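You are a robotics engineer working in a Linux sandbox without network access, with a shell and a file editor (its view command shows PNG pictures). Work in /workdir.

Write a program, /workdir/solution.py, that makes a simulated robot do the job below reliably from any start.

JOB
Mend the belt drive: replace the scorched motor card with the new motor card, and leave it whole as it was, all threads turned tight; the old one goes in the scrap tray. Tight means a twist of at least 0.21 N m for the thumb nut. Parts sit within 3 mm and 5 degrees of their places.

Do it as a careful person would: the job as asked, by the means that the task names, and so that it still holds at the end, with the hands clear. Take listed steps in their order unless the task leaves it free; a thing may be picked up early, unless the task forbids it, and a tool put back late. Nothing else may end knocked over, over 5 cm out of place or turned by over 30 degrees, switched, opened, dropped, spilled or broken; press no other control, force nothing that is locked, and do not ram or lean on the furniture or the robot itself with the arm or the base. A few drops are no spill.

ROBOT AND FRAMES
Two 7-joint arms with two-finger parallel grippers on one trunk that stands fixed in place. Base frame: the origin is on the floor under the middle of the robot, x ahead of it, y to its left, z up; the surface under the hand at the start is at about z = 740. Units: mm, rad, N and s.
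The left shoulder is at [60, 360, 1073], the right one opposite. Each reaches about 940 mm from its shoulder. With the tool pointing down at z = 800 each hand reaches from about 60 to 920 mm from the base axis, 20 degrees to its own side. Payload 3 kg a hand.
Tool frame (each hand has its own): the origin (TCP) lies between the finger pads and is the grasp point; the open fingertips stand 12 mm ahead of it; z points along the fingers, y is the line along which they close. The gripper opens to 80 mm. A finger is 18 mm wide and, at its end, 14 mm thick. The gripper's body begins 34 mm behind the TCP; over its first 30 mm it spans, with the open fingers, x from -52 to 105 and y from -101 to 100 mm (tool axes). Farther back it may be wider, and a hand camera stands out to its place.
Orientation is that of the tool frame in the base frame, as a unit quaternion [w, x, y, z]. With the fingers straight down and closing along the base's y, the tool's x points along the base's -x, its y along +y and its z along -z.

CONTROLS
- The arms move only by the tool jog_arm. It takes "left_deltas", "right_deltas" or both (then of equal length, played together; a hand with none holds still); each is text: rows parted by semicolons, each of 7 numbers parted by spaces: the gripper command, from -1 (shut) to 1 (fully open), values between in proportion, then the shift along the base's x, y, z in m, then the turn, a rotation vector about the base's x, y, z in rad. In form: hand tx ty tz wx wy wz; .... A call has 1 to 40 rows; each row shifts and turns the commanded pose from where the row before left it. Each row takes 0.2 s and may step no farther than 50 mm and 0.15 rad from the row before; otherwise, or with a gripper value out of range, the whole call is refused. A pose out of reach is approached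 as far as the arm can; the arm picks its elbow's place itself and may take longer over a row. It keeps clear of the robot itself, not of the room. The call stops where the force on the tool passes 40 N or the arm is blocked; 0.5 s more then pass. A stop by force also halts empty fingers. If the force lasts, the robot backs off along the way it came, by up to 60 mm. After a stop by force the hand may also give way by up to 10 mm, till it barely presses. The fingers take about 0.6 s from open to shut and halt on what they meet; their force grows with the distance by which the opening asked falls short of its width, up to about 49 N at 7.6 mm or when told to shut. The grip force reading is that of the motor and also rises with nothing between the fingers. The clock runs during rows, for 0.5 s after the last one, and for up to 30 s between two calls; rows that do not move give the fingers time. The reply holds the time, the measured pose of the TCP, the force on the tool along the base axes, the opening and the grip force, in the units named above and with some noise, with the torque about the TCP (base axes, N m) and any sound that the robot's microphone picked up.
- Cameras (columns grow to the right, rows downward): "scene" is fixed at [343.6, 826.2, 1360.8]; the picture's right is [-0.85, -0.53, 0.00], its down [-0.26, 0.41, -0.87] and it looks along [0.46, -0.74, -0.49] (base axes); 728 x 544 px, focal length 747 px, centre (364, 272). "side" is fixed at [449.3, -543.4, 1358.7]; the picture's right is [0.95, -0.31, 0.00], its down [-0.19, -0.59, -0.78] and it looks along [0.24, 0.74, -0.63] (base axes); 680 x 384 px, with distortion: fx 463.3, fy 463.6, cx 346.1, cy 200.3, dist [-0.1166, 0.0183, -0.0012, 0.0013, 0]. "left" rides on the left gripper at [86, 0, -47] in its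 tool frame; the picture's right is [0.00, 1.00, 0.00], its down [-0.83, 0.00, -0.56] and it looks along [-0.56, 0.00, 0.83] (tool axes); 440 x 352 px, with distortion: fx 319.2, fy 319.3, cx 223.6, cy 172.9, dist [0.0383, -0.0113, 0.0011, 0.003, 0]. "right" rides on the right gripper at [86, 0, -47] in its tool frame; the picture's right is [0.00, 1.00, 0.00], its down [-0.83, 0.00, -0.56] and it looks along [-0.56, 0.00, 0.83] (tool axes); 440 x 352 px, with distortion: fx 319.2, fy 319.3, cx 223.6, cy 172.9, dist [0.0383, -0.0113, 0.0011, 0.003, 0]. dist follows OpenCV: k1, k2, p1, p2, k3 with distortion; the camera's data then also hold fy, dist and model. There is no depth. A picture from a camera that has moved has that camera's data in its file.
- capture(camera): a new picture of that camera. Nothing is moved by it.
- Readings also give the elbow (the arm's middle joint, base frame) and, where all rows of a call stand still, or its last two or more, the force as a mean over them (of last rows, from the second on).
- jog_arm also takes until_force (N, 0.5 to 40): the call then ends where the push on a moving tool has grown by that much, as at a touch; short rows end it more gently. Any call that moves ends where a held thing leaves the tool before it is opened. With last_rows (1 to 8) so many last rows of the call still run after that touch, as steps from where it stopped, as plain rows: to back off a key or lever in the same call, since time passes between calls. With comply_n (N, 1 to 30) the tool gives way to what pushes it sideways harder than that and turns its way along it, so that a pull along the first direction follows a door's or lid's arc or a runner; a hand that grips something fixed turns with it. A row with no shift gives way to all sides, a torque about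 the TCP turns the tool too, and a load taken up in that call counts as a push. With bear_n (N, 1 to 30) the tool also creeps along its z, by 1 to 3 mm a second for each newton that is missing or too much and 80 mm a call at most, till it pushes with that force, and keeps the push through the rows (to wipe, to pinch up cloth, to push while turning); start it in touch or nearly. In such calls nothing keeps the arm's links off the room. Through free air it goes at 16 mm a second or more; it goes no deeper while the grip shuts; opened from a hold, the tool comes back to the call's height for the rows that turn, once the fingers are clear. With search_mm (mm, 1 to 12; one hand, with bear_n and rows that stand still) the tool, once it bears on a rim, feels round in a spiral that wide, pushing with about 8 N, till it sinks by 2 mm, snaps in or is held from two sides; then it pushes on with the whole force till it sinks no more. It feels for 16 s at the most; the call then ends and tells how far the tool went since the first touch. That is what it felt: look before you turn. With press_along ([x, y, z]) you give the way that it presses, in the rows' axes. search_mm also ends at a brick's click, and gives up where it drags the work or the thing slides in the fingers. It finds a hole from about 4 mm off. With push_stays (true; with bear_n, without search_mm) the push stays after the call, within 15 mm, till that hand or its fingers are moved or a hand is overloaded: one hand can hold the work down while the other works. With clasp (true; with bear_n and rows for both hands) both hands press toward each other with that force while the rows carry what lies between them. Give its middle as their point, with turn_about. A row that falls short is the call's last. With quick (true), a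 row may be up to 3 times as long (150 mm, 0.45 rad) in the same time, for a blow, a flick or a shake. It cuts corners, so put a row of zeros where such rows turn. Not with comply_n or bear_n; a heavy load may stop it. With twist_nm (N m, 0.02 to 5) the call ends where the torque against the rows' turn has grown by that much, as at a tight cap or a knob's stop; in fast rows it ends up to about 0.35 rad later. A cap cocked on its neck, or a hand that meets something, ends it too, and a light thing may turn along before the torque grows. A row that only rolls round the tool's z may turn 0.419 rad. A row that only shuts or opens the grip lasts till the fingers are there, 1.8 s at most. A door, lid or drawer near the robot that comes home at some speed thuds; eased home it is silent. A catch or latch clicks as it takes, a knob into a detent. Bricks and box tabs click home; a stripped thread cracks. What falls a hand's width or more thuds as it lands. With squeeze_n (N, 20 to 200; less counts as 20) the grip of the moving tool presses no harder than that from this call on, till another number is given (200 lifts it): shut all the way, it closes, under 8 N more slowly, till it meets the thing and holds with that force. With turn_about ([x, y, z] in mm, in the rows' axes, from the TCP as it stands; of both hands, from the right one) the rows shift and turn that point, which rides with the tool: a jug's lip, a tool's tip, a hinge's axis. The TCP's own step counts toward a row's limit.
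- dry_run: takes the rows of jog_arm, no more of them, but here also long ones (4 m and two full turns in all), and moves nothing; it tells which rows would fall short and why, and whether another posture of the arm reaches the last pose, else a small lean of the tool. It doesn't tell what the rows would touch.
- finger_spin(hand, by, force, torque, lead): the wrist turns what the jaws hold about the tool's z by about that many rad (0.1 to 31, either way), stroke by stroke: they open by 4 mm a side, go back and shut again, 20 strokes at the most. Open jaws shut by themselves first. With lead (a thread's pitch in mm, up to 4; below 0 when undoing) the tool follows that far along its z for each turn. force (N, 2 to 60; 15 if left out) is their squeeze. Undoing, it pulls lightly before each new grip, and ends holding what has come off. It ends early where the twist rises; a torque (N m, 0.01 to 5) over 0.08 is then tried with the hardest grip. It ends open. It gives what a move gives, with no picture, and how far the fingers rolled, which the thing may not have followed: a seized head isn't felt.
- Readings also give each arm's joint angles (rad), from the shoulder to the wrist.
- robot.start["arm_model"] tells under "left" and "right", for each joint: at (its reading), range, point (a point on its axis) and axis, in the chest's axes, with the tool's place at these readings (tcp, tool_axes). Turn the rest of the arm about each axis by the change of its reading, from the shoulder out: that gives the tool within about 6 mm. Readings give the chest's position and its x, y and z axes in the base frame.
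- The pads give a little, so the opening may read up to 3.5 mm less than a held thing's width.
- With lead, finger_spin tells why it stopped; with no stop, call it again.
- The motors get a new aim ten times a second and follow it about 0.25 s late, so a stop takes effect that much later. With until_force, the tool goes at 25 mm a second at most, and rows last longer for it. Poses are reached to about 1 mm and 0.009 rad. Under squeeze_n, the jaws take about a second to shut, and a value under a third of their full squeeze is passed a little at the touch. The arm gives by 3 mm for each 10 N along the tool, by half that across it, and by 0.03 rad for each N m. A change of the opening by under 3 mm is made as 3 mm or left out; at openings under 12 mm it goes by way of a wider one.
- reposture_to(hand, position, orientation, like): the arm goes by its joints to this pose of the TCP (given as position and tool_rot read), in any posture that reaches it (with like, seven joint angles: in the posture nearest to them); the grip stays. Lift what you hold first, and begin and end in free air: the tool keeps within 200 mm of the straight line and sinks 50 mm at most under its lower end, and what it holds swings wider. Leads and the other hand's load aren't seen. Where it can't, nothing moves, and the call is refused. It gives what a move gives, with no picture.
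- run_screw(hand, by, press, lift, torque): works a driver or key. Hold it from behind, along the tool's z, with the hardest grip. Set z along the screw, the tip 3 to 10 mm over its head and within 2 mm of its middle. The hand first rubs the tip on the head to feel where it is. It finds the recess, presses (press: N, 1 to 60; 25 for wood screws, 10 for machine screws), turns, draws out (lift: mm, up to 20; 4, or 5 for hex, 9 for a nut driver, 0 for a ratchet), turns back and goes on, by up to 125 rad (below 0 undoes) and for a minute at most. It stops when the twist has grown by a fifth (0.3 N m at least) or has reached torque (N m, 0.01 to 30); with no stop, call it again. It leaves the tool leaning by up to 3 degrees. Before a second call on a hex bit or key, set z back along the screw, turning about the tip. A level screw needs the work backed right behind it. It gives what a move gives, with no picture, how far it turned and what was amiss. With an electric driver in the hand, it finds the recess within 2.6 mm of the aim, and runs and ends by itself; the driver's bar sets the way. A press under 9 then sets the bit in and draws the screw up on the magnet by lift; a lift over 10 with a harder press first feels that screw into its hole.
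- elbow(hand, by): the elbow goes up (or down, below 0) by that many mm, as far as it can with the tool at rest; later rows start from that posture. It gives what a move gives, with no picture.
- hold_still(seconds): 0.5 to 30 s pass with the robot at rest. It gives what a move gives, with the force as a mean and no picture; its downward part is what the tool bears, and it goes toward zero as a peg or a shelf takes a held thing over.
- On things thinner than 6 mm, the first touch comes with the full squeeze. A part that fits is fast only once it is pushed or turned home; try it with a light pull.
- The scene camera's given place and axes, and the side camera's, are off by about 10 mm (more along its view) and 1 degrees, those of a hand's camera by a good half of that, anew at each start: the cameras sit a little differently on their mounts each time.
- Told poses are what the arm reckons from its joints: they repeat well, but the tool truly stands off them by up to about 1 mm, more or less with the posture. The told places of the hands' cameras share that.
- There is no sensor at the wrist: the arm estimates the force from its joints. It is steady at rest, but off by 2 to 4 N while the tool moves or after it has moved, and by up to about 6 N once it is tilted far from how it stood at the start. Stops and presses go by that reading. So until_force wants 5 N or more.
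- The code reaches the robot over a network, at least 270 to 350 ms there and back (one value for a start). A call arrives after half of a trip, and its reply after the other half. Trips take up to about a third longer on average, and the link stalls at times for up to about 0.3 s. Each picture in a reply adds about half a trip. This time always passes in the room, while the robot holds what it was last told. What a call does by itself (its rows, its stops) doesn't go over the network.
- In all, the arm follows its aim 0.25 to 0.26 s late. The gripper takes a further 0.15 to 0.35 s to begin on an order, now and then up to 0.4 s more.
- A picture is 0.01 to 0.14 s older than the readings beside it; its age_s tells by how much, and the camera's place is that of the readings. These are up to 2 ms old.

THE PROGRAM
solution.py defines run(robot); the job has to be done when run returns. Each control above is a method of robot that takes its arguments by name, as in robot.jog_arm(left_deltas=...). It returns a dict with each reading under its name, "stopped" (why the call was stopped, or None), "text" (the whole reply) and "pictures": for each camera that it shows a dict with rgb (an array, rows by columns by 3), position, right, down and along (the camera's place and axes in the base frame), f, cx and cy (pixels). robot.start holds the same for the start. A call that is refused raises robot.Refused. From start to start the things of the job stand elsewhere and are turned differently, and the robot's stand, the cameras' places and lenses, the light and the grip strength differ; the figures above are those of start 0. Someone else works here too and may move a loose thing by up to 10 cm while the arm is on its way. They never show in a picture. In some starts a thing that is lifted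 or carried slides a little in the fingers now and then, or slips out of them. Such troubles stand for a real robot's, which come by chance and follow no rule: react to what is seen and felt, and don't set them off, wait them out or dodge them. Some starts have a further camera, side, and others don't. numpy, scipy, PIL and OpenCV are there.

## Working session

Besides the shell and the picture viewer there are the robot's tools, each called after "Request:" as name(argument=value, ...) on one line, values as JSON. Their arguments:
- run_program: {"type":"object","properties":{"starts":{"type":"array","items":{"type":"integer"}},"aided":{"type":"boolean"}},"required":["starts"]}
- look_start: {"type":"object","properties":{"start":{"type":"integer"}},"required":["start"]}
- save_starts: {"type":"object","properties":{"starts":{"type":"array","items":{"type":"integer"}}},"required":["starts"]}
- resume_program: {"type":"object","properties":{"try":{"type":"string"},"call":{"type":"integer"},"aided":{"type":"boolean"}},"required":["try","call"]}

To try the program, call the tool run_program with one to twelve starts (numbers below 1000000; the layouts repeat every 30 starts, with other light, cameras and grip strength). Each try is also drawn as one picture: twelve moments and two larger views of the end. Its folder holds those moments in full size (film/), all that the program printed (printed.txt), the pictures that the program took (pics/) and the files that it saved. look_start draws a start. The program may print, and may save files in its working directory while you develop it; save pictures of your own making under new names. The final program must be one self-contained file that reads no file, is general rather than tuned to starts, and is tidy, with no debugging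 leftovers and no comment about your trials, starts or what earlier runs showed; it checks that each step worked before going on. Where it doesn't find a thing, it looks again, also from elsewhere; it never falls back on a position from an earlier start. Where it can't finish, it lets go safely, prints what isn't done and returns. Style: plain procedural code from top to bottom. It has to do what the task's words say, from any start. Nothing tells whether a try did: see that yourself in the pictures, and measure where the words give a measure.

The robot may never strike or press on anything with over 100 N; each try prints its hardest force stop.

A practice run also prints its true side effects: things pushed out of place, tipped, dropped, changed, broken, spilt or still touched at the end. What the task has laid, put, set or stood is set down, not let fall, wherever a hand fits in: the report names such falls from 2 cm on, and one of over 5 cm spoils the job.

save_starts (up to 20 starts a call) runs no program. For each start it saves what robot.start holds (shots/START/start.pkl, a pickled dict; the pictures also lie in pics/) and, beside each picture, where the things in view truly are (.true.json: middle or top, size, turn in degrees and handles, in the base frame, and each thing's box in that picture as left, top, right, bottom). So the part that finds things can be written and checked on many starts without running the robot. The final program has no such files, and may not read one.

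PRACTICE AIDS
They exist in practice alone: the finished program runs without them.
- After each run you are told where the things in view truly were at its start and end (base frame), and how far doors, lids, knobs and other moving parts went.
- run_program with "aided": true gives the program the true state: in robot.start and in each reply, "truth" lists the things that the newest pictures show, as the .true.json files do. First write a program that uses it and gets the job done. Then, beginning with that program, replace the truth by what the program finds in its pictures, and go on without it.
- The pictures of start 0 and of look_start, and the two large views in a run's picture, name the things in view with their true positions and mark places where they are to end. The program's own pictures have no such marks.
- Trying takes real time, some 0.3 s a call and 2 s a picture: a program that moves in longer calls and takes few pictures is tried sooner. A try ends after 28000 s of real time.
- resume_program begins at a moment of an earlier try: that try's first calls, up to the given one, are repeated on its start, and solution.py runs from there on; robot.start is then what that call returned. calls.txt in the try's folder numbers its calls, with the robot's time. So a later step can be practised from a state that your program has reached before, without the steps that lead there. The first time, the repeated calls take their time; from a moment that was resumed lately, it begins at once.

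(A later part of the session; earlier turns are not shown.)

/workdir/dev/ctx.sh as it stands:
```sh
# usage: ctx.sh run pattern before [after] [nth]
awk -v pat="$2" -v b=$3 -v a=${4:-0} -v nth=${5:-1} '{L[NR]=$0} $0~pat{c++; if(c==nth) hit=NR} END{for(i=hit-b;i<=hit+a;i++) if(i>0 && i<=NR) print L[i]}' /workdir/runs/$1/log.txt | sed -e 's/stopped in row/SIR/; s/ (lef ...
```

```bash
cd /workdir && cat src/h_job.py
```

```text
# ---------------------------------------------------------------- the steps of the job

STROKE = 298.0
WRIST_MIDDLE = -45.0
LEAD = 1 / 360
TIGHT = 0.3
ATTEMPTS = 8


def survey():
    views = [view_from(hand, T) for hand, T in SURVEY]
    for thing in (drive, holder, tray):
        if not seek(views, thing):
            find('left', thing)
    hand = 'left' if spare_reach('left', drive['pose'] @ drive['grip']) > 5 else 'right'
    calibrate_camera(hand)
    for thing in (holder, tray):
        seek(views, thing)
    for view in views:
        chart(view, (drive, holder, tray))


def set_drive_down(hand):
    feel(hand, -32, 22, pace=2)
    let_go(hand)


def carry_drive(end, *loose):
    """Carries the closed drive by its handle, just above the bench and round any loose parts."""
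    def spare(choice):
        return min(spare_reach(choice[0], T @ choice[1]) for T in (drive['pose'], end))

    if gap(drive['pose'], end)[0] < 15 and gap(drive['pose'], end)[1] < 5:
        return
    hand, grip = max(product(SIDE, grips(drive)), key=lambda choice: min(spare(choice), 10))
    if not calibrated[hand]:
        calibrate_camera(hand)
    start = reach_for(hand, drive, grip)
    drive.setdefault('home', start)
    stations = plan_carry(start, end, standing(holder, tray, *loose))
    if stations is None:
        raise Setback('there is no free way for the drive')
    grasp(hand, drive, grip, start, drive['width'])
    rest_height = pose_of(hand)[2, 3]
    for _ in range(4):
        if pose_of(hand)[2, 3] < rest_height + 5:
            go(hand, at_height(pose_of(hand), rest_height + 11), pace=3, slack=20)
    for T in stations:
        go(hand, at_height(T @ grip, rest_height + 8), pace=10, slack=15)
    set_drive_down(hand)
    look_over(hand, drive, 240)
    if gap(drive['pose'], end)[0] > 15:
        raise Setback('the drive is not where it was to stand')


def return_drive():
    if 'home' in drive:
        carry_drive(drive['home'])


def fetch_holder():
    """Draws the holder nearer by the new card's tab until the card can be taken from above."""
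    look_over('left', holder)
    for _ in range(8):
        start, pinch = holder['pose'], pinch_on_tab()
        target = plan_fetch(grown(relief(standing(*on_bench(holder))), 10))
        if target is start:
            return
        if target is None:
            break
        longest = 110 if pinch[1, 3] > -3 else 35  # a pinch at the tab's edge lets the holder rock
        target, goal = between(start, target, min(1, longest / gap(start, target)[0])), start @ pinch
        travel('left', moved(goal, z=30), 54)
        settle('left', moved(goal, z=20))
        feel('left', goal[2, 3] - pose_of('left')[2, 3])
        if 28 < set_jaws('left', 0, squeeze_n=200) < 35:
            go('left', target @ pinch, pace=6)
            holder['pose'] = target
        set_jaws('left', 54)
        go('left', moved(pose_of('left'), z=30), pace=10)
        look_over('left', holder)
        holder['drawn'] = holder.get('drawn', 0) + (holder['pose'] - start)[:2, 3]
    raise Setback('the new card is out of reach')


def return_holder():
    """Pushes the empty holder back by as much as it was drawn."""
    if 'drawn' not in holder:
        return
    look_over('left', holder)
    home = holder.setdefault('home', moved(holder['pose'], *-holder['drawn']))
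    for _ in range(3):
        start, end = plan_push(home, grown(relief(standing(drive, tray)), 10))
        if start is None or gap(holder['pose'], home)[0] < 20:
            break
        travel('left', moved(start, z=25), 80)
        feel('left', start[2, 3] - 8 - pose_of('left')[2, 3], pace=1.6)
        go('left', moved(pose_of('left'), z=3))
        send('left', route('left', [at_height(end, pose_of('left')[2, 3])], 4), until_force=24)
        holder['pose'] = moved(holder['pose'], *(pose_of('left') - start)[:2, 3]) @ frame(y=-16)
        go('left', moved(pose_of('left'), *(start - end)[:2, 3] * 0.1, 30), pace=10)
        look_over('left', holder)
    if gap(holder['pose'], home)[0] > 45:
        raise Setback('the card holder is not back in its place')


def allot_parking():
    chart(view_from(*SURVEY[-1]), (drive, holder, tray))
    laying = plan_scrapping(drive['pose'])[2]
    plans = laying is not None and plan_parking(drive['pose'], holder['pose'], laying, (32, 16, 10, 6))
    if not plans:
        raise Setback('there is no room on the bench for the parts')
    for thing, (hand, grip, place) in zip(PARKING_ORDER, plans):
        thing.update(hold=(hand, grip), place=place)


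def wind_back(hand, nut, to_angle):
    """Opens the fingers round the nut and rolls the wrist to that angle."""
    here, opening = pose_of(hand), nut['opening']
    if send(hand, [(opening, here)] + roll_steps(here, opening, to_angle - wrist_angle(hand))):
        raise Setback('the fingers caught on the nut')


def stroke(hand, nut, height, angle, squeeze, **options):
    """Centres open fingers on the nut at that height over its seat, shuts them and turns. Tells if it was stopped."""
    start, steps = pose_of(hand), []
    if jaws[hand]:
        middle = moved(whereabouts(nut) @ nut['grip'], z=np.clip(height, 0, nut['rests']))[:3, 3]
        off = middle - start[:3, 3]
        start = fingers_down(*start[:3, 3] + off * (np.abs(off) > 0.8), attitude(hand, start)[1])
        steps = [(jaws[hand], start)]
    stopped = send(hand, steps + [(0, start)] + roll_steps(start, 0, angle), squeeze_n=squeeze, **options)
    if abs(reading(hand, 'width') - nut['width']) > 3:
        nut['fallen'] = True
        raise Setback('the fingers lost the nut')
    return bool(stopped)


def undo_nut(hand, nut, grip):
    """Turns the nut until a light pull takes it off its stud."""
    reach_for(hand, nut, grip)
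    for count in range(14):
        wind_back(hand, nut, WRIST_MIDDLE - STROKE / 2)
        stroke(hand, nut, count * STROKE * LEAD, STROKE, 200)
        if count < 7:
            continue
        before = pose_of(hand)
        held[hand] = dict(thing=nut, grip=grip, width=nut['width'], slide=np.zeros(6), grasp=inv(grip))
        rest_on(nut, None)
        if not feel(hand, 12, 8) and pose_of(hand)[2, 3] > before[2, 3] + 8:
            return
        held[hand] = None
        rest_on(nut, drive)
        go(hand, before)
    raise Setback('the thumb nut does not come off')


def run_down(hand, nut):
    """Runs a nut that has just been set on its stud nearly down, in a grip too light to harm the thread."""
    height, squeeze = nut['rests'], 200
    for _ in range(8):
        before = wrist_angle(hand)
        angle = min(before - WRIST_MIDDLE + STROKE / 2, (height - 0.45) / LEAD)
        stopped = stroke(hand, nut, height, -angle, squeeze, twist_nm=0.6)
        height, squeeze = height - (before - wrist_angle(hand)) * LEAD, 20
        if stopped or height < 0.6:
            break
        wind_back(hand, nut, WRIST_MIDDLE + STROKE / 2)
    wind_back(hand, nut, WRIST_MIDDLE)


def tighten_nut(hand, nut):
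    """Turns the nut in the hardest grip until it has twice in a row stood the twist without turning on."""
    height, stops = (whereabouts(nut) @ nut['grip'])[2, 3] + 1.5, 0
    for _ in range(10):
        if not stops:
            go(hand, at_height(pose_of(hand), height), pace=5, opening=nut['opening'])
        link['reading'] = link['robot'].finger_spin(hand=hand, by=8, force=60, torque=TIGHT, lead=LEAD * 360)
        jaws[hand] = reading(hand, 'width')
        stops = stops + 1 if link['reading']['stopped'] else 0
        if stops > 1 and abs(link['reading']['fingers rolled']) < 0.3:
            return go(hand, moved(pose_of(hand), z=40), pace=15, opening=nut['opening'])
    raise Setback('the thumb nut does not come tight')


def park(thing):
    """Takes the part off the drive, or from wherever it has got to, and sets it aside."""
    if not make_ready(thing, may_lie=True):
        return
    hand, grip = thing['hold']
    (undo_nut if thing['on'] is drive and thing['name'] == 'thumb nut' else pick)(hand, thing, grip)
    put_down(hand)
    if thing['fallen']:
        raise Setback(f"the {thing['name']} did not come down flat")


def check_seated(hand, thing, grip):
    view = inspect(hand, drive, lambda: hover(hand, whereabouts(thing) @ grip))
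    doubt = (0.5, 0.5, 4, 0.5, 0.5, 0.5) if thing['glossy'] else (3, 3, 3, 2, 2, 2)
    T, quality = fit_free([view], thing['shape'], whereabouts(thing), doubt, (3, 2, 1.5, 1))
    if quality < SURE or gap(T, whereabouts(thing))[0] > 4:
        thing['fallen'] = True
        make_ready(thing)
        if thing['on'] is not drive:
            raise Setback(f"the {thing['name']} did not sit in its place")


def fetch(hand, thing, grip):
    """Measures the part's seat with an empty hand, then picks the part up. Returns the seat."""
    inspect(hand, drive, lambda: hover(hand, drive['pose'] @ thing['seat'] @ grip))
    pick(hand, thing, grip)
    return drive['pose'] @ thing['seat']


def refit(thing):
    make_ready(thing)
    hand, grip = thing['hold']
    if thing['on'] is None:
        put(hand, fetch(hand, thing, grip), drive)
    check_seated(hand, thing, grip)


def refit_nut():
    """Refits one of the nuts. If they give trouble, they are tried by turns."""
    nut = min(nuts, key=lambda n: (n['tight'], n['on'] is not drive, n['tries'], n['on'] is None))
    nut['tries'] += 1
    make_ready(nut)
    hand, grip = nut['hold']
    if nut['on'] is None:
        lower(hand, fetch(hand, nut, grip), drive)
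        rest_on(hand_over(hand), drive)
        run_down(hand, nut)
    else:
        reach_for(hand, nut, grip)
        wind_back(hand, nut, WRIST_MIDDLE)
    tighten_nut(hand, nut)
    check_seated(hand, nut, grip)
    nut['tight'] = True


def lay_in_tray(hand):
    """Leans the card into the tray and lets it sink onto the floor on the opening fingers."""
    look_over(hand, tray, 320)
    measure_grasp(hand)
    T = plan_laying(hand, held[hand]['grasp'], grown(relief(standing(*on_bench(tray))), 10))[0]
    if T is None:
        raise Setback('the scrap tray is out of reach')
    travel(hand, moved(T, z=30))
    feel(hand, T[2, 3] - 2 - pose_of(hand)[2, 3])
    if pose_of(hand)[2, 3] > T[2, 3] + 14:
        raise Setback('the scorched card does not reach the floor of the tray')
    here = pose_of(hand)
    hand_over(hand)['fallen'] = True
    send(hand, [(opening, here) for opening in range(16, 81, 8)])
    go(hand, here @ frame(z=-30), pace=5)


def scrap_old_card():
    if old_card['on'] is None and not any(held.values()):
        find_part(old_card)
        way = old_card['on'] is None and plan_rescue(old_card, surroundings(old_card))
        if way:
            rescue(old_card, *way[:4])
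    if old_card['on'] is drive:
        hand, grip = plan_scrapping(drive['pose'])[:2]
        pick(hand, old_card, grip)
    for hand in SIDE:
        if held[hand]:
            lay_in_tray(hand)
    view = look_over(nearer_hand(tray), tray)
    uv = pixels(view, apply(inv(camera(view)) @ tray['pose'], lattice([box(0, 0, 170, 100, 7, 7, RED)], 5)))
    column, row = np.round(uv[open_to_view(view, uv)]).astype(int).T
    if np.mean(view['colours'][row, column] != RED) < 0.2:
        raise Setback('the scorched card is not in the tray')


def fit_new_card():
    """Lowers the new card onto its connector and presses it home with the shut fingertips."""
    if held['left']:
        new_card['fallen'] = True  # if this second try fails too, the card is laid down and taken anew
        look_over('left', drive)
        put('left', drive['pose'] @ new_card['seat'], drive)
    make_ready(new_card)
    if new_card['on'] is holder:
        look_over('left', holder)
        if not card_within_reach(holder['pose'], surroundings(holder)[0], 0):
            fetch_holder()
        ends = whereabouts(new_card), drive['pose'] @ new_card['seat']
        grip = max(grips(new_card), key=lambda g: min(spare_reach('left', T @ g) for T in ends))
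        put('left', fetch('left', new_card, grip), drive)
    home = whereabouts(new_card) @ fingers_down(z=84.4)
    travel('left', moved(home, z=20), 0)
    for force in (28, 33, 38):
        feel('left', home[2, 3] - 18 - pose_of('left')[2, 3], force, pace=1.2)
        snapped = 'snap' in link['reading']['text'] or pose_of('left')[2, 3] < home[2, 3] + 1
        go('left', moved(home, z=40), pace=15, slack=25)
        if snapped:
            return check_seated('left', new_card, new_card['grip'])
        settle('left', moved(home, z=12))
    go('left', moved(home, z=40), pace=15)
    pick('left', new_card, new_card['grip'])
    raise Setback('the new card does not go home')


def set_up():
    carry_drive(plan_work_spot())
    for hand in SIDE:
        if not calibrated[hand]:
            calibrate_camera(hand)


def recover():
    """After a setback, lifts both hands clear and puts down what they hold. A card is kept for another try."""
    for hand in SIDE:
        thing = held[hand] and held[hand]['thing']
        if thing is drive:
            set_drive_down(hand)
        elif not thing and jaws[hand] == 0:
            set_jaws(hand, min(reading(hand, 'width') + 10, 80), squeeze_n=200)
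        here = pose_of(hand)
        if here[2, 3] < clear_height(hand, here) - 5:
            feel(hand, clear_height(hand, here) - here[2, 3], 25)
        wound = (wrist_angle(hand) - WRIST_MIDDLE) * SIDE[hand]
        if abs(wound) > 130:
            send(hand, roll_steps(pose_of(hand), jaws[hand], -60 * np.sign(wound)))
        if held[hand] and (thing['fallen'] or thing['shape']['solids'] is not CARD):
            put_down(hand)


def persist(step, *arguments):
    """Runs a step, and again after each setback. Tells whether it was done."""
    for attempt in range(ATTEMPTS):
        try:
            if attempt:
                recover()
            step(*arguments)
            return True
        except (Setback, link['robot'].Refused) as trouble:
            print(f'Setback: {trouble}.')
    return False


def withdraw():
    """Puts down whatever is still held and brings both hands clear of the work."""
    old_card['fallen'] = new_card['fallen'] = True
    with suppress(Setback):
        recover()
    for hand in SIDE:
        if held[hand]:
            feel(hand, TABLE + 15 - pose_of(hand)[2, 3])
            let_go(hand)
        travel(hand, idle_pose(hand))


def run(robot):
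    link.update(robot=robot, reading=robot.start)
    steps = [('find the drive, the new card and the tray', survey),
             ('bring the drive within reach', set_up),
             ('bring the new card within reach', fetch_holder),
             ('find room for the parts', allot_parking)]
    steps += [(f"take off the {t['name']}", park, t) for t in CASING]
    steps += [('put the scorched card in the tray', scrap_old_card), ('fit the new card', fit_new_card)]
    steps += [(f"refit the {t['name']}", refit, t) for t in CASING[:1:-1]] + [('refit a thumb nut', refit_nut)] * 2
    tidying = [('put the card holder back', return_holder), ('put the drive back', return_drive)]
    while steps and persist(*steps[0][1:]):
        steps.pop(0)
    undone = steps + tidying if steps else [step for step in tidying if not persist(step[1])]
    persist(withdraw)
    if undone:
        print('Not done: ' + '; '.join(step[0] for step in undone) + '.')
```

Request:
run_program(starts=[96,97,98,99,100,101,102,103,104,105,106,107])

```text
start 96: the program ran to its end; ended at 1421 s after 576 calls; force stops 0; side effects: none; picture: runs/036_start96/film.png
truly, at the start (base frame, mm): drive chassis middle [668.0, 109.0, 810.0], turned -103.0 degrees; drive cover middle [668.0, 109.0, 842.0], turned -103.0 degrees; motor card middle [772.0, 326.0, 781.0], turned -69.0 degrees; thumb nut middle [685.0, 184.0, 878.0], turned -103.0 degrees; thumb nut middle [650.0, 34.0, 878.0], turned -103.0 degrees; scrap top [767.0, -132.0, 744.0], turned -5.0 degrees; scrap tray middle [767.0, -132.0, 752.0], turned -5.0 degrees; card holder middle [772.0, 326.0, 752.0], turned -69.0 degrees
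truly, at the end (base frame, mm): drive chassis middle [667.0, 108.0, 810.0], turned -103.0 degrees; drive cover middle [668.0, 108.0, 842.0], turned -103.0 degrees; motor card middle [667.0, 108.0, 791.0], turned -103.0 degrees; thumb nut middle [684.0, 183.0, 878.0], turned -99.0 degrees; thumb nut middle [650.0, 33.0, 878.0], turned -82.0 degrees; scorched motor card middle [767.0, -116.0, 747.0], turned -5.0 degrees; scrap top [767.0, -132.0, 744.0], turned -5.0 degrees
Setback: the thumb nut did not come down flat.
sim 1420 real 2674 calls 576 pics 119

start 97: the program ran to its end; ended at 1366 s after 555 calls; force stops 0; side effects: none; picture: runs/036_start97/film.png
truly, at the start (base frame, mm): drive chassis middle [695.0, 168.0, 810.0], turned -135.0 degrees; drive cover middle [695.0, 168.0, 842.0], turned -135.0 degrees; motor card middle [909.0, 216.0, 781.0], turned -73.0 degrees; thumb nut middle [750.0, 223.0, 878.0], turned -135.0 degrees; thumb nut middle [641.0, 113.0, 878.0], turned -135.0 degrees; scrap top [788.0, -170.0, 744.0], turned -114.0 degrees; scrap tray middle [788.0, -170.0, 752.0], turned -114.0 degrees
truly, at the end (base frame, mm): drive chassis middle [694.0, 167.0, 810.0], turned -135.0 degrees; drive cover middle [694.0, 167.0, 842.0], turned -135.0 degrees; motor card middle [694.0, 167.0, 791.0], turned -135.0 degrees; thumb nut middle [749.0, 221.0, 878.0], turned -133.0 degrees; thumb nut middle [639.0, 113.0, 878.0], turned -134.0 degrees; scorched motor card middle [807.0, -179.0, 747.0], turned -115.0 degrees; scrap top [788.0, -170.0, 744.0], turned -114.0 degrees
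Setback: the card comb is no longer between the fingers.
sim 1366 real 2590 calls 555 pics 117

start 98: the program ran to its end; ended at 1295 s after 501 calls; force stops 0; side effects: none; picture: runs/036_start98/film.png
truly, at the start (base frame, mm): drive chassis middle [687.0, 254.0, 810.0], turned -106.0 degrees; drive cover middle [687.0, 254.0, 842.0], turned -106.0 degrees; motor card middle [906.0, 367.0, 781.0], turned -90.0 degrees; thumb nut middle [709.0, 328.0, 878.0], turned -106.0 degrees; thumb nut middle [666.0, 180.0, 878.0], turned -106.0 degrees; scrap top [791.0, -3.0, 744.0], turned 125.0 degrees
truly, at the end (base frame, mm): drive chassis middle [687.0, 253.0, 810.0], turned -106.0 degrees; drive cover middle [687.0, 253.0, 842.0], turned -106.0 degrees; motor card middle [687.0, 253.0, 791.0], turned -106.0 degrees; thumb nut middle [709.0, 327.0, 878.0], turned -128.0 degrees; thumb nut middle [665.0, 179.0, 878.0], turned -81.0 degrees; scorched motor card middle [801.0, 2.0, 747.0], turned -67.0 degrees; scrap top [791.0, -3.0, 744.0], turned 125.0 degrees; loupe middle [610.0, -730.0, 767.0], turned -90.0 degrees
Setback: the air filter did not come down flat.
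sim 1295 real 2520 calls 501 pics 106

start 99: the program ran to its end; ended at 1286 s after 527 calls; force stops 0; side effects: none; picture: runs/036_start99/film.png
truly, at the start (base frame, mm): drive chassis middle [702.0, 152.0, 810.0], turned -103.0 degrees; drive cover middle [702.0, 152.0, 842.0], turned -103.0 degrees; motor card middle [823.0, 434.0, 781.0], turned -59.0 degrees; thumb nut middle [720.0, 227.0, 878.0], turned -103.0 degrees; thumb nut middle [685.0, 77.0, 878.0], turned -103.0 degrees; scrap top [775.0, -97.0, 744.0], turned -112.0 degrees
truly, at the end (base frame, mm): drive chassis middle [702.0, 153.0, 810.0], turned -103.0 degrees; drive cover middle [703.0, 152.0, 842.0], turned -103.0 degrees; motor card middle [702.0, 152.0, 791.0], turned -103.0 degrees; thumb nut middle [719.0, 228.0, 878.0], turned -101.0 degrees; thumb nut middle [685.0, 78.0, 878.0], turned -94.0 degrees; scorched motor card middle [793.0, -103.0, 747.0], turned -114.0 degrees; scrap top [775.0, -97.0, 744.0], turned -112.0 degrees; loupe middle [610.0, -680.0, 767.0], turned -90.0 degrees; swab tube middle [618.0, -750.0, 782.0], turned -90.0 degrees
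Setback: the card comb is no longer between the fingers.
Setback: it found no way there; nothing moved.
sim 1285 real 2506 calls 526 pics 112

start 100: the program ran to its end; ended at 995 s after 329 calls; force stops 0; side effects: none; picture: runs/036_start100/film.png
truly, at the start (base frame, mm): drive chassis middle [767.0, 89.0, 810.0], turned -72.0 degrees; drive cover middle [767.0, 89.0, 842.0], turned -72.0 degrees; motor card middle [834.0, 404.0, 781.0], turned -67.0 degrees; thumb nut middle [743.0, 162.0, 878.0], turned -72.0 degrees; thumb nut middle [790.0, 15.0, 878.0], turned -72.0 degrees; scrap top [743.0, -176.0, 744.0], turned -65.0 degrees; card holder middle [834.0, 404.0, 752.0], turned -67.0 degrees
truly, at the end (base frame, mm): drive chassis middle [623.0, 40.0, 810.0], turned -90.0 degrees; card comb middle [633.0, -479.0, 749.0], turned -90.0 degrees; card comb middle [632.0, 564.0, 749.0], turned -90.0 degrees; fan plate middle [609.0, -335.0, 750.0], turned -90.0 degrees; air filter middle [632.0, 468.0, 747.0], turned -90.0 degrees; drive cover middle [632.0, 251.0, 794.0], turned -90.0 degrees; speed card middle [653.0, 40.0, 791.0], turned -90.0 degrees; motor card middle [806.0, 400.0, 781.0], turned -66.0 degrees; brake card middle [593.0, 40.0, 791.0], turned -90.0 degrees; thumb nut middle [633.0, 297.0, 830.0], turned -46.0 degrees; thumb nut middle [631.0, 206.0, 830.0], turned -32.0 degrees; scorched motor card middle [624.0, 40.0, 799.0], turned -90.0 degrees; scrap top [743.0, -176.0, 744.0], turned -65.0 degrees; loupe middle [610.0, -730.0, 767.0], turned -90.0 degrees
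Setback: the fan plate did not come down flat.
Setback: the card comb did not come down flat.
Setback: the scorched card slipped out of the fingers.
Setback: the scorched card is not to be seen.
Setback: the scorched card is not in the tray.
Setback: the scorched card is not in the tray.
Setback: the scorched card is not in the tray.
Setback: the scorched card is not in the tray.
Setback: the scorched card is not in the tray.
Setback: the scorched card is not in the tray.
Not done: put the scorched card in the tray; fit the new card; refit the card comb; refit the card comb; refit the fan plate; refit the air filter; refit the cover; refit a thumb nut; refit a thumb nut; put the card holder back; put the drive back.
sim 995 real 1844 calls 329 pics 89

start 101: the program ran to its end; ended at 1323 s after 533 calls; force stops 0; side effects: none; picture: runs/036_start101/film.png
truly, at the start (base frame, mm): drive chassis middle [788.0, -49.0, 810.0], turned -152.0 degrees; drive cover middle [788.0, -49.0, 842.0], turned -152.0 degrees; motor card middle [875.0, 275.0, 781.0], turned -104.0 degrees; thumb nut middle [856.0, -14.0, 878.0], turned -152.0 degrees; thumb nut middle [720.0, -85.0, 878.0], turned -152.0 degrees; scrap top [805.0, -273.0, 744.0], turned -91.0 degrees; scrap tray middle [805.0, -273.0, 752.0], turned -91.0 degrees
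truly, at the end (base frame, mm): drive chassis middle [788.0, -49.0, 810.0], turned -152.0 degrees; drive cover middle [789.0, -50.0, 842.0], turned -152.0 degrees; motor card middle [788.0, -49.0, 791.0], turned -152.0 degrees; thumb nut middle [856.0, -13.0, 878.0], turned -148.0 degrees; thumb nut middle [720.0, -85.0, 878.0], turned -150.0 degrees; scorched motor card middle [825.0, -276.0, 747.0], turned -89.0 degrees; scrap top [805.0, -273.0, 744.0], turned -91.0 degrees
sim 1323 real 2660 calls 533 pics 108

start 102: the program ran to its end; ended at 1284 s after 500 calls; force stops 0; side effects: none; picture: runs/036_start102/film.png
truly, at the start (base frame, mm): drive chassis middle [809.0, 118.0, 810.0], turned -140.0 degrees; drive cover middle [809.0, 118.0, 842.0], turned -140.0 degrees; motor card middle [740.0, 415.0, 781.0], turned -75.0 degrees; thumb nut middle [867.0, 168.0, 878.0], turned -140.0 degrees; thumb nut middle [750.0, 69.0, 878.0], turned -140.0 degrees; scrap top [841.0, -231.0, 744.0], turned -75.0 degrees; card holder middle [740.0, 415.0, 752.0], turned -75.0 degrees
truly, at the end (base frame, mm): drive chassis middle [808.0, 118.0, 810.0], turned -140.0 degrees; drive cover middle [809.0, 118.0, 842.0], turned -140.0 degrees; motor card middle [808.0, 118.0, 791.0], turned -140.0 degrees; thumb nut middle [867.0, 168.0, 878.0], turned -148.0 degrees; thumb nut middle [749.0, 69.0, 878.0], turned -102.0 degrees; scorched motor card middle [859.0, -229.0, 747.0], turned -73.0 degrees; scrap top [841.0, -231.0, 744.0], turned -75.0 degrees; loupe middle [610.0, -680.0, 767.0], turned -90.0 degrees; swab tube middle [618.0, -750.0, 782.0], turned -90.0 degrees
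Setback: the card comb is no longer between the fingers.
sim 1284 real 2624 calls 500 pics 107

start 103: the program ran to its end; ended at 1390 s after 530 calls; force stops 0; side effects: none; picture: runs/036_start103/film.png
truly, at the start (base frame, mm): drive chassis middle [769.0, 107.0, 810.0], turned -112.0 degrees; drive cover middle [769.0, 107.0, 842.0], turned -112.0 degrees; motor card middle [774.0, 396.0, 781.0], turned -82.0 degrees; thumb nut middle [798.0, 178.0, 878.0], turned -112.0 degrees; thumb nut middle [740.0, 36.0, 878.0], turned -112.0 degrees; scrap top [756.0, -166.0, 744.0], turned -83.0 degrees; scrap tray middle [756.0, -166.0, 752.0], turned -83.0 degrees
truly, at the end (base frame, mm): drive chassis middle [768.0, 106.0, 810.0], turned -112.0 degrees; drive cover middle [769.0, 106.0, 842.0], turned -112.0 degrees; motor card middle [768.0, 106.0, 791.0], turned -112.0 degrees; thumb nut middle [797.0, 178.0, 878.0], turned -109.0 degrees; thumb nut middle [740.0, 35.0, 878.0], turned -89.0 degrees; scorched motor card middle [776.0, -164.0, 747.0], turned -83.0 degrees; scrap top [756.0, -166.0, 744.0], turned -83.0 degrees; loupe middle [610.0, -680.0, 767.0], turned -90.0 degrees; swab tube middle [618.0, -750.0, 782.0], turned -90.0 degrees
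Setback: the card comb slipped out of the fingers.
sim 1390 real 2634 calls 530 pics 113

start 104: the program ran to its end; ended at 1332 s after 515 calls; force stops 1, the hardest at 40 N; side effects: none; picture: runs/036_start104/film.png
truly, at the start (base frame, mm): drive chassis middle [756.0, 146.0, 810.0], turned -67.0 degrees; drive cover middle [756.0, 146.0, 842.0], turned -67.0 degrees; motor card middle [918.0, 298.0, 781.0], turned -115.0 degrees; thumb nut middle [726.0, 217.0, 878.0], turned -67.0 degrees; thumb nut middle [785.0, 75.0, 878.0], turned -67.0 degrees; scrap top [793.0, -229.0, 744.0], turned -57.0 degrees; scrap tray middle [793.0, -229.0, 752.0], turned -57.0 degrees
truly, at the end (base frame, mm): drive chassis middle [755.0, 145.0, 810.0], turned -67.0 degrees; drive cover middle [756.0, 146.0, 842.0], turned -68.0 degrees; motor card middle [756.0, 145.0, 791.0], turned -68.0 degrees; thumb nut middle [726.0, 217.0, 878.0], turned -43.0 degrees; thumb nut middle [785.0, 74.0, 878.0], turned -61.0 degrees; scorched motor card middle [810.0, -220.0, 747.0], turned -55.0 degrees; scrap top [793.0, -229.0, 744.0], turned -58.0 degrees
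sim 1332 real 2542 calls 515 pics 106

start 105: the program ran to its end; ended at 1269 s after 506 calls; force stops 0; side effects: none; picture: runs/036_start105/film.png
truly, at the start (base frame, mm): drive chassis middle [730.0, 115.0, 810.0], turned -142.0 degrees; drive cover middle [730.0, 115.0, 842.0], turned -142.0 degrees; motor card middle [874.0, 354.0, 781.0], turned -86.0 degrees; thumb nut middle [790.0, 162.0, 878.0], turned -142.0 degrees; thumb nut middle [669.0, 68.0, 878.0], turned -142.0 degrees; scrap top [727.0, -115.0, 744.0], turned 21.0 degrees; card holder middle [874.0, 354.0, 752.0], turned -86.0 degrees; scrap tray middle [727.0, -115.0, 752.0], turned 21.0 degrees
truly, at the end (base frame, mm): drive chassis middle [728.0, 115.0, 810.0], turned -142.0 degrees; drive cover middle [729.0, 115.0, 842.0], turned -142.0 degrees; motor card middle [728.0, 115.0, 791.0], turned -142.0 degrees; thumb nut middle [789.0, 163.0, 878.0], turned -136.0 degrees; thumb nut middle [668.0, 68.0, 878.0], turned -146.0 degrees; scorched motor card middle [719.0, -98.0, 747.0], turned 21.0 degrees; scrap top [727.0, -115.0, 744.0], turned 21.0 degrees; loupe middle [610.0, -730.0, 767.0], turned -90.0 degrees
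sim 1269 real 2519 calls 506 pics 104

start 106: the program ran to its end; ended at 1275 s after 508 calls; force stops 0; side effects: none; picture: runs/036_start106/film.png
truly, at the start (base frame, mm): drive chassis middle [714.0, 143.0, 810.0], turned -102.0 degrees; drive cover middle [714.0, 143.0, 842.0], turned -102.0 degrees; motor card middle [802.0, 367.0, 781.0], turned -67.0 degrees; thumb nut middle [730.0, 218.0, 878.0], turned -102.0 degrees; thumb nut middle [698.0, 67.0, 878.0], turned -102.0 degrees; scrap top [853.0, -192.0, 744.0], turned -119.0 degrees; scrap tray middle [853.0, -192.0, 752.0], turned -119.0 degrees
truly, at the end (base frame, mm): drive chassis middle [714.0, 141.0, 810.0], turned -102.0 degrees; drive cover middle [714.0, 141.0, 842.0], turned -102.0 degrees; motor card middle [714.0, 141.0, 791.0], turned -102.0 degrees; thumb nut middle [729.0, 216.0, 878.0], turned -78.0 degrees; thumb nut middle [698.0, 65.0, 878.0], turned -63.0 degrees; scorched motor card middle [871.0, -202.0, 747.0], turned -119.0 degrees; scrap top [854.0, -192.0, 744.0], turned -119.0 degrees; loupe middle [610.0, -680.0, 767.0], turned -90.0 degrees; swab tube middle [618.0, -750.0, 782.0], turned -90.0 degrees
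sim 1275 real 2479 calls 508 pics 106

start 107: the program ran to its end; ended at 1340 s after 538 calls; force stops 0; side effects: none; picture: runs/036_start107/film.png
truly, at the start (base frame, mm): drive chassis middle [760.0, 70.0, 810.0], turned -69.0 degrees; drive cover middle [760.0, 70.0, 842.0], turned -69.0 degrees; motor card middle [817.0, 366.0, 781.0], turned -57.0 degrees; thumb nut middle [732.0, 142.0, 878.0], turned -69.0 degrees; thumb nut middle [787.0, -2.0, 878.0], turned -69.0 degrees; scrap top [876.0, -295.0, 744.0], turned -62.0 degrees; card holder middle [817.0, 366.0, 752.0], turned -57.0 degrees; scrap tray middle [876.0, -295.0, 752.0], turned -62.0 degrees
truly, at the end (base frame, mm): drive chassis middle [760.0, 71.0, 810.0], turned -70.0 degrees; drive cover middle [761.0, 71.0, 842.0], turned -70.0 degrees; motor card middle [761.0, 71.0, 791.0], turned -70.0 degrees; thumb nut middle [734.0, 143.0, 878.0], turned -58.0 degrees; thumb nut middle [787.0, -1.0, 878.0], turned -62.0 degrees; scorched motor card middle [894.0, -285.0, 747.0], turned -62.0 degrees; scrap top [876.0, -295.0, 744.0], turned -62.0 degrees
sim 1340 real 2580 calls 538 pics 110
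```

```bash
cd /workdir && grep -n '!!!!\|STEP' runs/036_start100/log.txt | cut -c1-170 | tail -32; sh dev/ctx.sh 036_start100 'scorched card slipped' 22 60 1 210
```

```text
1:==== STEP 0 survey  t=0 call=0
26:==== STEP 1 set_up  t=33 call=18
58:==== STEP 2 fetch_holder  t=94 call=43
74:==== STEP 3 allot_parking  t=122 call=56
77:==== STEP 4 park thumb nut t=125 call=58
109:==== STEP 5 park thumb nut t=223 call=87
143:==== STEP 6 park cover t=318 call=118
164:==== STEP 7 park air filter t=351 call=134
185:==== STEP 8 park fan plate t=383 call=150
207:!!!! Setback: the fan plate did not come down flat.
216:==== STEP 9 park card comb t=443 call=174
236:==== STEP 10 park card comb t=478 call=189
258:!!!! Setback: the card comb did not come down flat.
267:==== STEP 11 scrap_old_card  t=538 call=213
278:!!!! Setback: the scorched card slipped out of the fingers.
334:!!!! Setback: the scorched card is not to be seen.
390:!!!! Setback: the scorched card is not in the tray.
399:!!!! Setback: the scorched card is not in the tray.
408:!!!! Setback: the scorched card is not in the tray.
417:!!!! Setback: the scorched card is not in the tray.
426:!!!! Setback: the scorched card is not in the tray.
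435:!!!! Setback: the scorched card is not in the tray.
436:==== STEP 12 withdraw  t=987 call=326
440:!!!! Not done: put the scorched card in the tray; fit the new card; refit the card comb; refit the card comb; refit the fan plate; refit the air filter; refit the cov
#205 l set_jaws<let_go<put [652.0, 563.7, 764.6] y0 l26 e 0.0 0.0 0.0|0.0 0.0 0.0 F 0 -0 -1 Tz 0.27 w 19.0 0.1 j-11 
#206 l go<let_go<put [652.1, 564.2, 804.1] y0 l26 e 0.1 0.5 -0.5|-0.0 -0.0 -0.0 F -1 -1 -1 Tz -0.19 w 19.0 0.0 j-11 
!!!! Setback: the card comb did not come down flat.
#207 l feel<recover [652.1, 563.6, 932.5] y0 l26 e 0.0 -0.6 -0.1|-0.0 -0.0 -0.0 F -1 -0 -2 Tz -0.02 w 19.0 0.0 j-13 
#208 l go<travel<look_round [580.5, 546.2, 979.9] y20 l10 e 0.1 0.3 -0.3|-0.1 -0.1 -0.0 F -1 -1 0 Tz -0.12 w 79.5 0.0 j0 
#209 PIC 41 left look_round<find_part<make_ready
#210 l go<travel<look_round [631.9, 509.5, 980.8] y90 l10 e -0.0 0.2 0.6|-0.2 -0.0 -0.1 F 1 -1 1 Tz -0.07 w 79.5 0.0 j66 
#211 PIC 42 left look_round<find_part<make_ready
#212 l go<travel<look_round [596.9, 607.0, 980.0] y-51 l10 e -0.2 0.2 -0.2|0.0 -0.1 -0.3 F -2 -0 1 Tz 0.08 w 79.5 0.0 j-65 
#213 PIC 43 left look_round<find_part<make_ready
   locate card comb 3 6 0.95 (631.4 564.2 740.0|90.3 0.0 0.0)
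==== STEP 11 scrap_old_card  t=538 call=213
#214 l go<travel<travel [400.1, 519.5, 1100.2] y0 l0 e 0.1 -0.5 0.2|0.2 -0.3 0.1 F 0 0 -1 Tz 0.0 w 79.5 0.1 j-28 
#215 r go<travel<inspect [621.8, 39.6, 933.9] y90 l10 e -0.9 -0.5 -0.7|-0.1 0.1 -0.1 F -0 -2 -1 Tz 0.05 w 80.1 0.0 j-74 
#216 PIC 44 right inspect<reach_for<pick
   recognise drive True (623.6 39.4 740.0|-90.2 0.0 0.0) edge 0.57 like 0.58 share 0.99
#217 r go<descend<reach_for [624.7, 40.1, 882.8] y90 l10 e 1.3 -0.1 0.8|0.2 -0.1 -0.0 F 1 0 0 Tz 0.03 w 16.2 0.0 j-75 
#218 r go<settle<descend [623.1, 40.3, 843.9] y90 l10 e -0.3 0.1 -0.1|0.2 -0.1 -0.0 F 1 -1 0 Tz 0.06 w 16.2 0.0 j-75 
#219 r feel<sink<descend [622.6, 40.6, 822.0] y90 l10 e -0.5 0.3 0.0|0.1 0.1 -0.0 F 1 -2 2 Tz 0.04 w 16.0 0.1 j-75 
#220 r set_jaws<grasp<pick [622.9, 40.7, 822.0] y90 l10 e 0.3 0.1 0.0|-0.5 0.2 -0.0 F 2 -1 1 Tz 0.1 w 9.5 43.0 j-75 
   took scorched card (623.4 40.2 755.0|-90.2 0.0 0.0) [ 0.49  0.    0.09  0.   -0.22  0.  ]
#221 r feel<lift<pick [622.5, 40.2, 858.8] y90 l10 e -0.4 -0.5 -45.2|-0.0 0.0 0.0 F 1 -2 -2 Tz -0.03 w 0.0 33.0 j-75 ['heard: pop', 'SIR 9: the held thing left the tool
!!!! Setback: the scorched card slipped out of the fingers.
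#222 r set_jaws<recover [622.5, 40.2, 858.5] y90 l10 e 0.0 0.0 -0.3|-0.1 0.1 -0.0 F 1 -1 -2 Tz -0.04 w 10.1 0.1 j-75 
#223 r feel<recover [622.6, 40.2, 934.6] y90 l10 e 0.1 -0.0 0.0|0.0 0.0 0.2 F 2 -2 -3 Tz 0.03 w 10.1 0.1 j-74 
#224 r go<unwind<travel [622.5, 40.3, 1020.3] y90 l10 e -0.1 0.1 0.3|-0.0 -0.0 -0.2 F -1 -3 -1 Tz 0.05 w 10.1 0.1 j-73 
#225 r unwind<travel<look_round [400.1, -519.8, 1099.0] y-0 l0 e -222.5 -560.0 79.0|7.8 -8.4 -89.8 F 1 -1 -2 Tz 0.15 w 10.1 0.1 j-27 
#226 r go<travel<look_round [577.2, 8.0, 1007.0] y35 l10 e -0.3 0.2 0.6|-0.3 0.0 -0.1 F 0 -3 -0 Tz 0.04 w 80.1 0.1 j11 
#227 PIC 45 right look_round<find_part<scrap_old_card
#228 r go<travel<look_round [577.1, 70.4, 1007.1] y-35 l10 e 0.0 -0.6 0.7|0.2 -0.2 -0.0 F 1 -3 -1 Tz 0.05 w 80.1 0.2 j76 
#229 PIC 46 right look_round<find_part<scrap_old_card
#230 r go<travel<look_round [637.5, -13.1, 1006.3] y106 l10 e 0.5 0.3 -0.1|0.0 0.3 0.6 F -0 -0 0 Tz 0.03 w 80.1 0.1 j-55 
#231 PIC 47 right look_round<find_part<scrap_old_card
   locate scorched card 3 7 0.47 (620.4 39.4 763.5|90.5 0.4 2.6)
   locate scorched card 3 8 0.51 (644.5 16.7 771.6|87.6 1.1 -24.5)
#232 r go<travel<travel [399.1, -520.1, 1099.5] y-0 l0 e -0.9 -0.1 -0.5|-0.2 -0.2 -0.5 F 2 -0 -0 Tz 0.09 w 80.1 0.1 j-34 
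#233 l go<travel<find_part [620.5, -0.1, 1148.9] y0 l10 e 0.5 -0.1 -1.1|-0.1 0.2 0.1 F 0 -1 0 Tz 0.04 w 79.5 0.2 j41 
#234 PIC 48 left find_part<scrap_old_card
   locate scorched card 1 7 0.40 (856.5 365.6 740.0|48.2 0.0 0.0)
#235 l go<travel<find_part [639.5, 560.1, 1130.5] y-20 l10 e -0.5 0.1 0.5|-0.1 -0.3 -0.5 F -1 -2 1 Tz -0.03 w 79.5 0.1 j-32 
#236 PIC 49 left find_part<scrap_old_card
   locate scorched card 1 7 0.00 (622.4 39.7 740.0|-90.3 0.0 0.0)
#237 l go<travel<travel [399.8, 520.0, 1100.1] y0 l0 e -0.2 0.0 0.1|0.2 0.2 0.2 F -0 -1 0 Tz 0.19 w 79.5 0.1 j-35 
#238 r go<travel<find_part [640.4, -120.1, 1130.4] y20 l10 e 0.4 -0.1 0.4|-0.1 0.1 -0.1 F 2 -3 -2 Tz 0.0 w 80.1 0.1 j14 
#239 PIC 50 right find_part<scrap_old_card
   locate scorched card 1 7 0.53 (628.4 58.9 740.0|87.4 0.0 0.0)
#240 r go<travel<find_part [560.0, -420.7, 1130.1] y0 l5 e 0.0 -0.7 0.1|0.5 -0.1 0.1 F 2 -2 -1 Tz 0.07 w 80.1 0.0 j-11 
#241 PIC 51 right find_part<scrap_old_card
   locate scorched card 1 7 0.00 (622.4 39.7 740.0|-90.3 0.0 0.0)
#242 r go<travel<find_part [469.9, -198.7, 1150.1] y-0 l0 e -0.1 1.3 0.1|-0.2 0.2 -0.2 F 1 -0 -2 Tz 0.09 w 80.1 0.2 j2 
#243 PIC 52 right find_part<scrap_old_card
   locate scorched card 1 7 0.49 (692.7 121.1 740.7|84.1 0.0 -65.0)
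#244 r go<travel<travel [399.7, -520.5, 1099.4] y-0 l0 e -0.3 -0.5 -0.6|0.3 -0.0 0.0 F -0 -1 -1 Tz 0.08 w 80.1 0.2 j-34 
#245 l go<travel<find_part [469.9, 520.4, 1150.5] y0 l0 e -0.1 0.4 0.5|0.0 0.0 0.1 F -1 -1 -0 Tz -0.04 w 79.5 0.1 j-29 
#246 PIC 53 left find_part<scrap_old_card
   locate scorched card 1 7 0.68 (857.6 416.8 740.7|120.4 0.0 -65.0)
#247 l go<travel<look_round [774.0, 398.5, 1006.2] y3 l10 e -0.4 1.1 -0.2|-0.2 -0.0 0.1 F -0 -1 1 Tz 0.05 w 79.5 0.1 j9 
#248 PIC 54 left look_round<find_part<scrap_old_card
#249 l go<travel<look_round [814.1, 346.7, 1006.0] y73 l10 e 0.8 -0.9 -0.4|0.3 0.2 -0.1 F -1 -2 -1 Tz -0.01 w 79.5 0.0 j77 
#250 PIC 55 left look_round<find_part<scrap_old_card
#251 l go<travel<look_round [807.3, 450.4, 1006.7] y-67 l10 e -0.6 -0.6 0.3|-0.0 0.2 0.0 F -0 -0 0 Tz 0.17 w 79.5 0.0 j-60 
#252 PIC 56 left look_round<find_part<scrap_old_card
   locate scorched card 3 7 0.47 (799.2 392.4 754.8|113.9 0.3 3.7)
   locate scorched card 3 8 0.50 (808.9 408.9 762.3|117.1 4.8 -18.8)
#253 l go<travel<find_part [680.5, 330.3, 1130.1] y0 l15 e 0.5 0.3 0.1|0.1 0.1 0.1 F -1 -1 0 Tz -0.16 w 79.5 0.0 j11 
#254 PIC 57 left find_part<scrap_old_card
   locate scorched card 1 7 0.50 (839.4 429.9 740.7|118.5 0.0 -65.0)
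#255 l go<travel<find_part [469.6, 150.1, 1149.8] y0 l0 e -0.4 0.1 -0.2|-0.3 -0.1 0.0 F -1 -1 0 Tz 0.0 w 79.5 0.1 j13 
#256 PIC 58 left find_part<scrap_old_card
   locate scorched card 1 7 0.68 (873.6 428.9 740.7|113.6 -0.0 -65.0)
#257 l go<travel<look_round [789.6, 411.8, 1005.7] y4 l10 e 0.8 -0.1 -0.7|0.1 0.2 -0.5 F -0 -2 -1 Tz 0.05 w 79.5 0.1 j7 
#258 PIC 59 left look_round<find_part<scrap_old_card
#259 l go<travel<look_round [808.0, 362.0, 1005.2] y74 l9 e -0.6 0.6 1.3|0.2 0.2 0.5 F -1 -0 0 Tz -0.05 w 79.5 0.2 j76 
#260 PIC 60 left look_round<find_part<scrap_old_card
#261 l go<travel<look_round [801.0, 463.7, 1003.3] y-66 l9 e -0.3 -1.0 -0.6|-0.0 0.1 -0.3 F -1 -2 1 Tz -0.03 w 79.5 0.0 j-57 
#262 PIC 61 left look_round<find_part<scrap_old_card
   locate scorched card 3 7 0.44 (797.2 391.5 764.2|113.9 1.4 3.4)
   locate scorched card 3 8 0.45 (800.0 393.5 759.2|104.1 22.0 0.0)
!!!! Setback: the scorched card is not to be seen.
#263 l go<travel<look_round [789.1, 412.4, 1007.2] y4 l10 e 0.3 0.5 0.8|-0.1 -0.1 0.2 F -1 -1 -1 Tz 0.01 w 79.5 0.1 j8 
#264 PIC 62 left look_round<find_part<scrap_old_card
#265 l go<travel<look_round [808.8, 361.6, 1003.2] y74 l10 e 0.2 0.2 -0.7|-0.3 0.2 0.4 F -1 0 -0 Tz -0.02 w 79.5 0.0 j76 
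#266 PIC 63 left look_round<find_part<scrap_old_card
```

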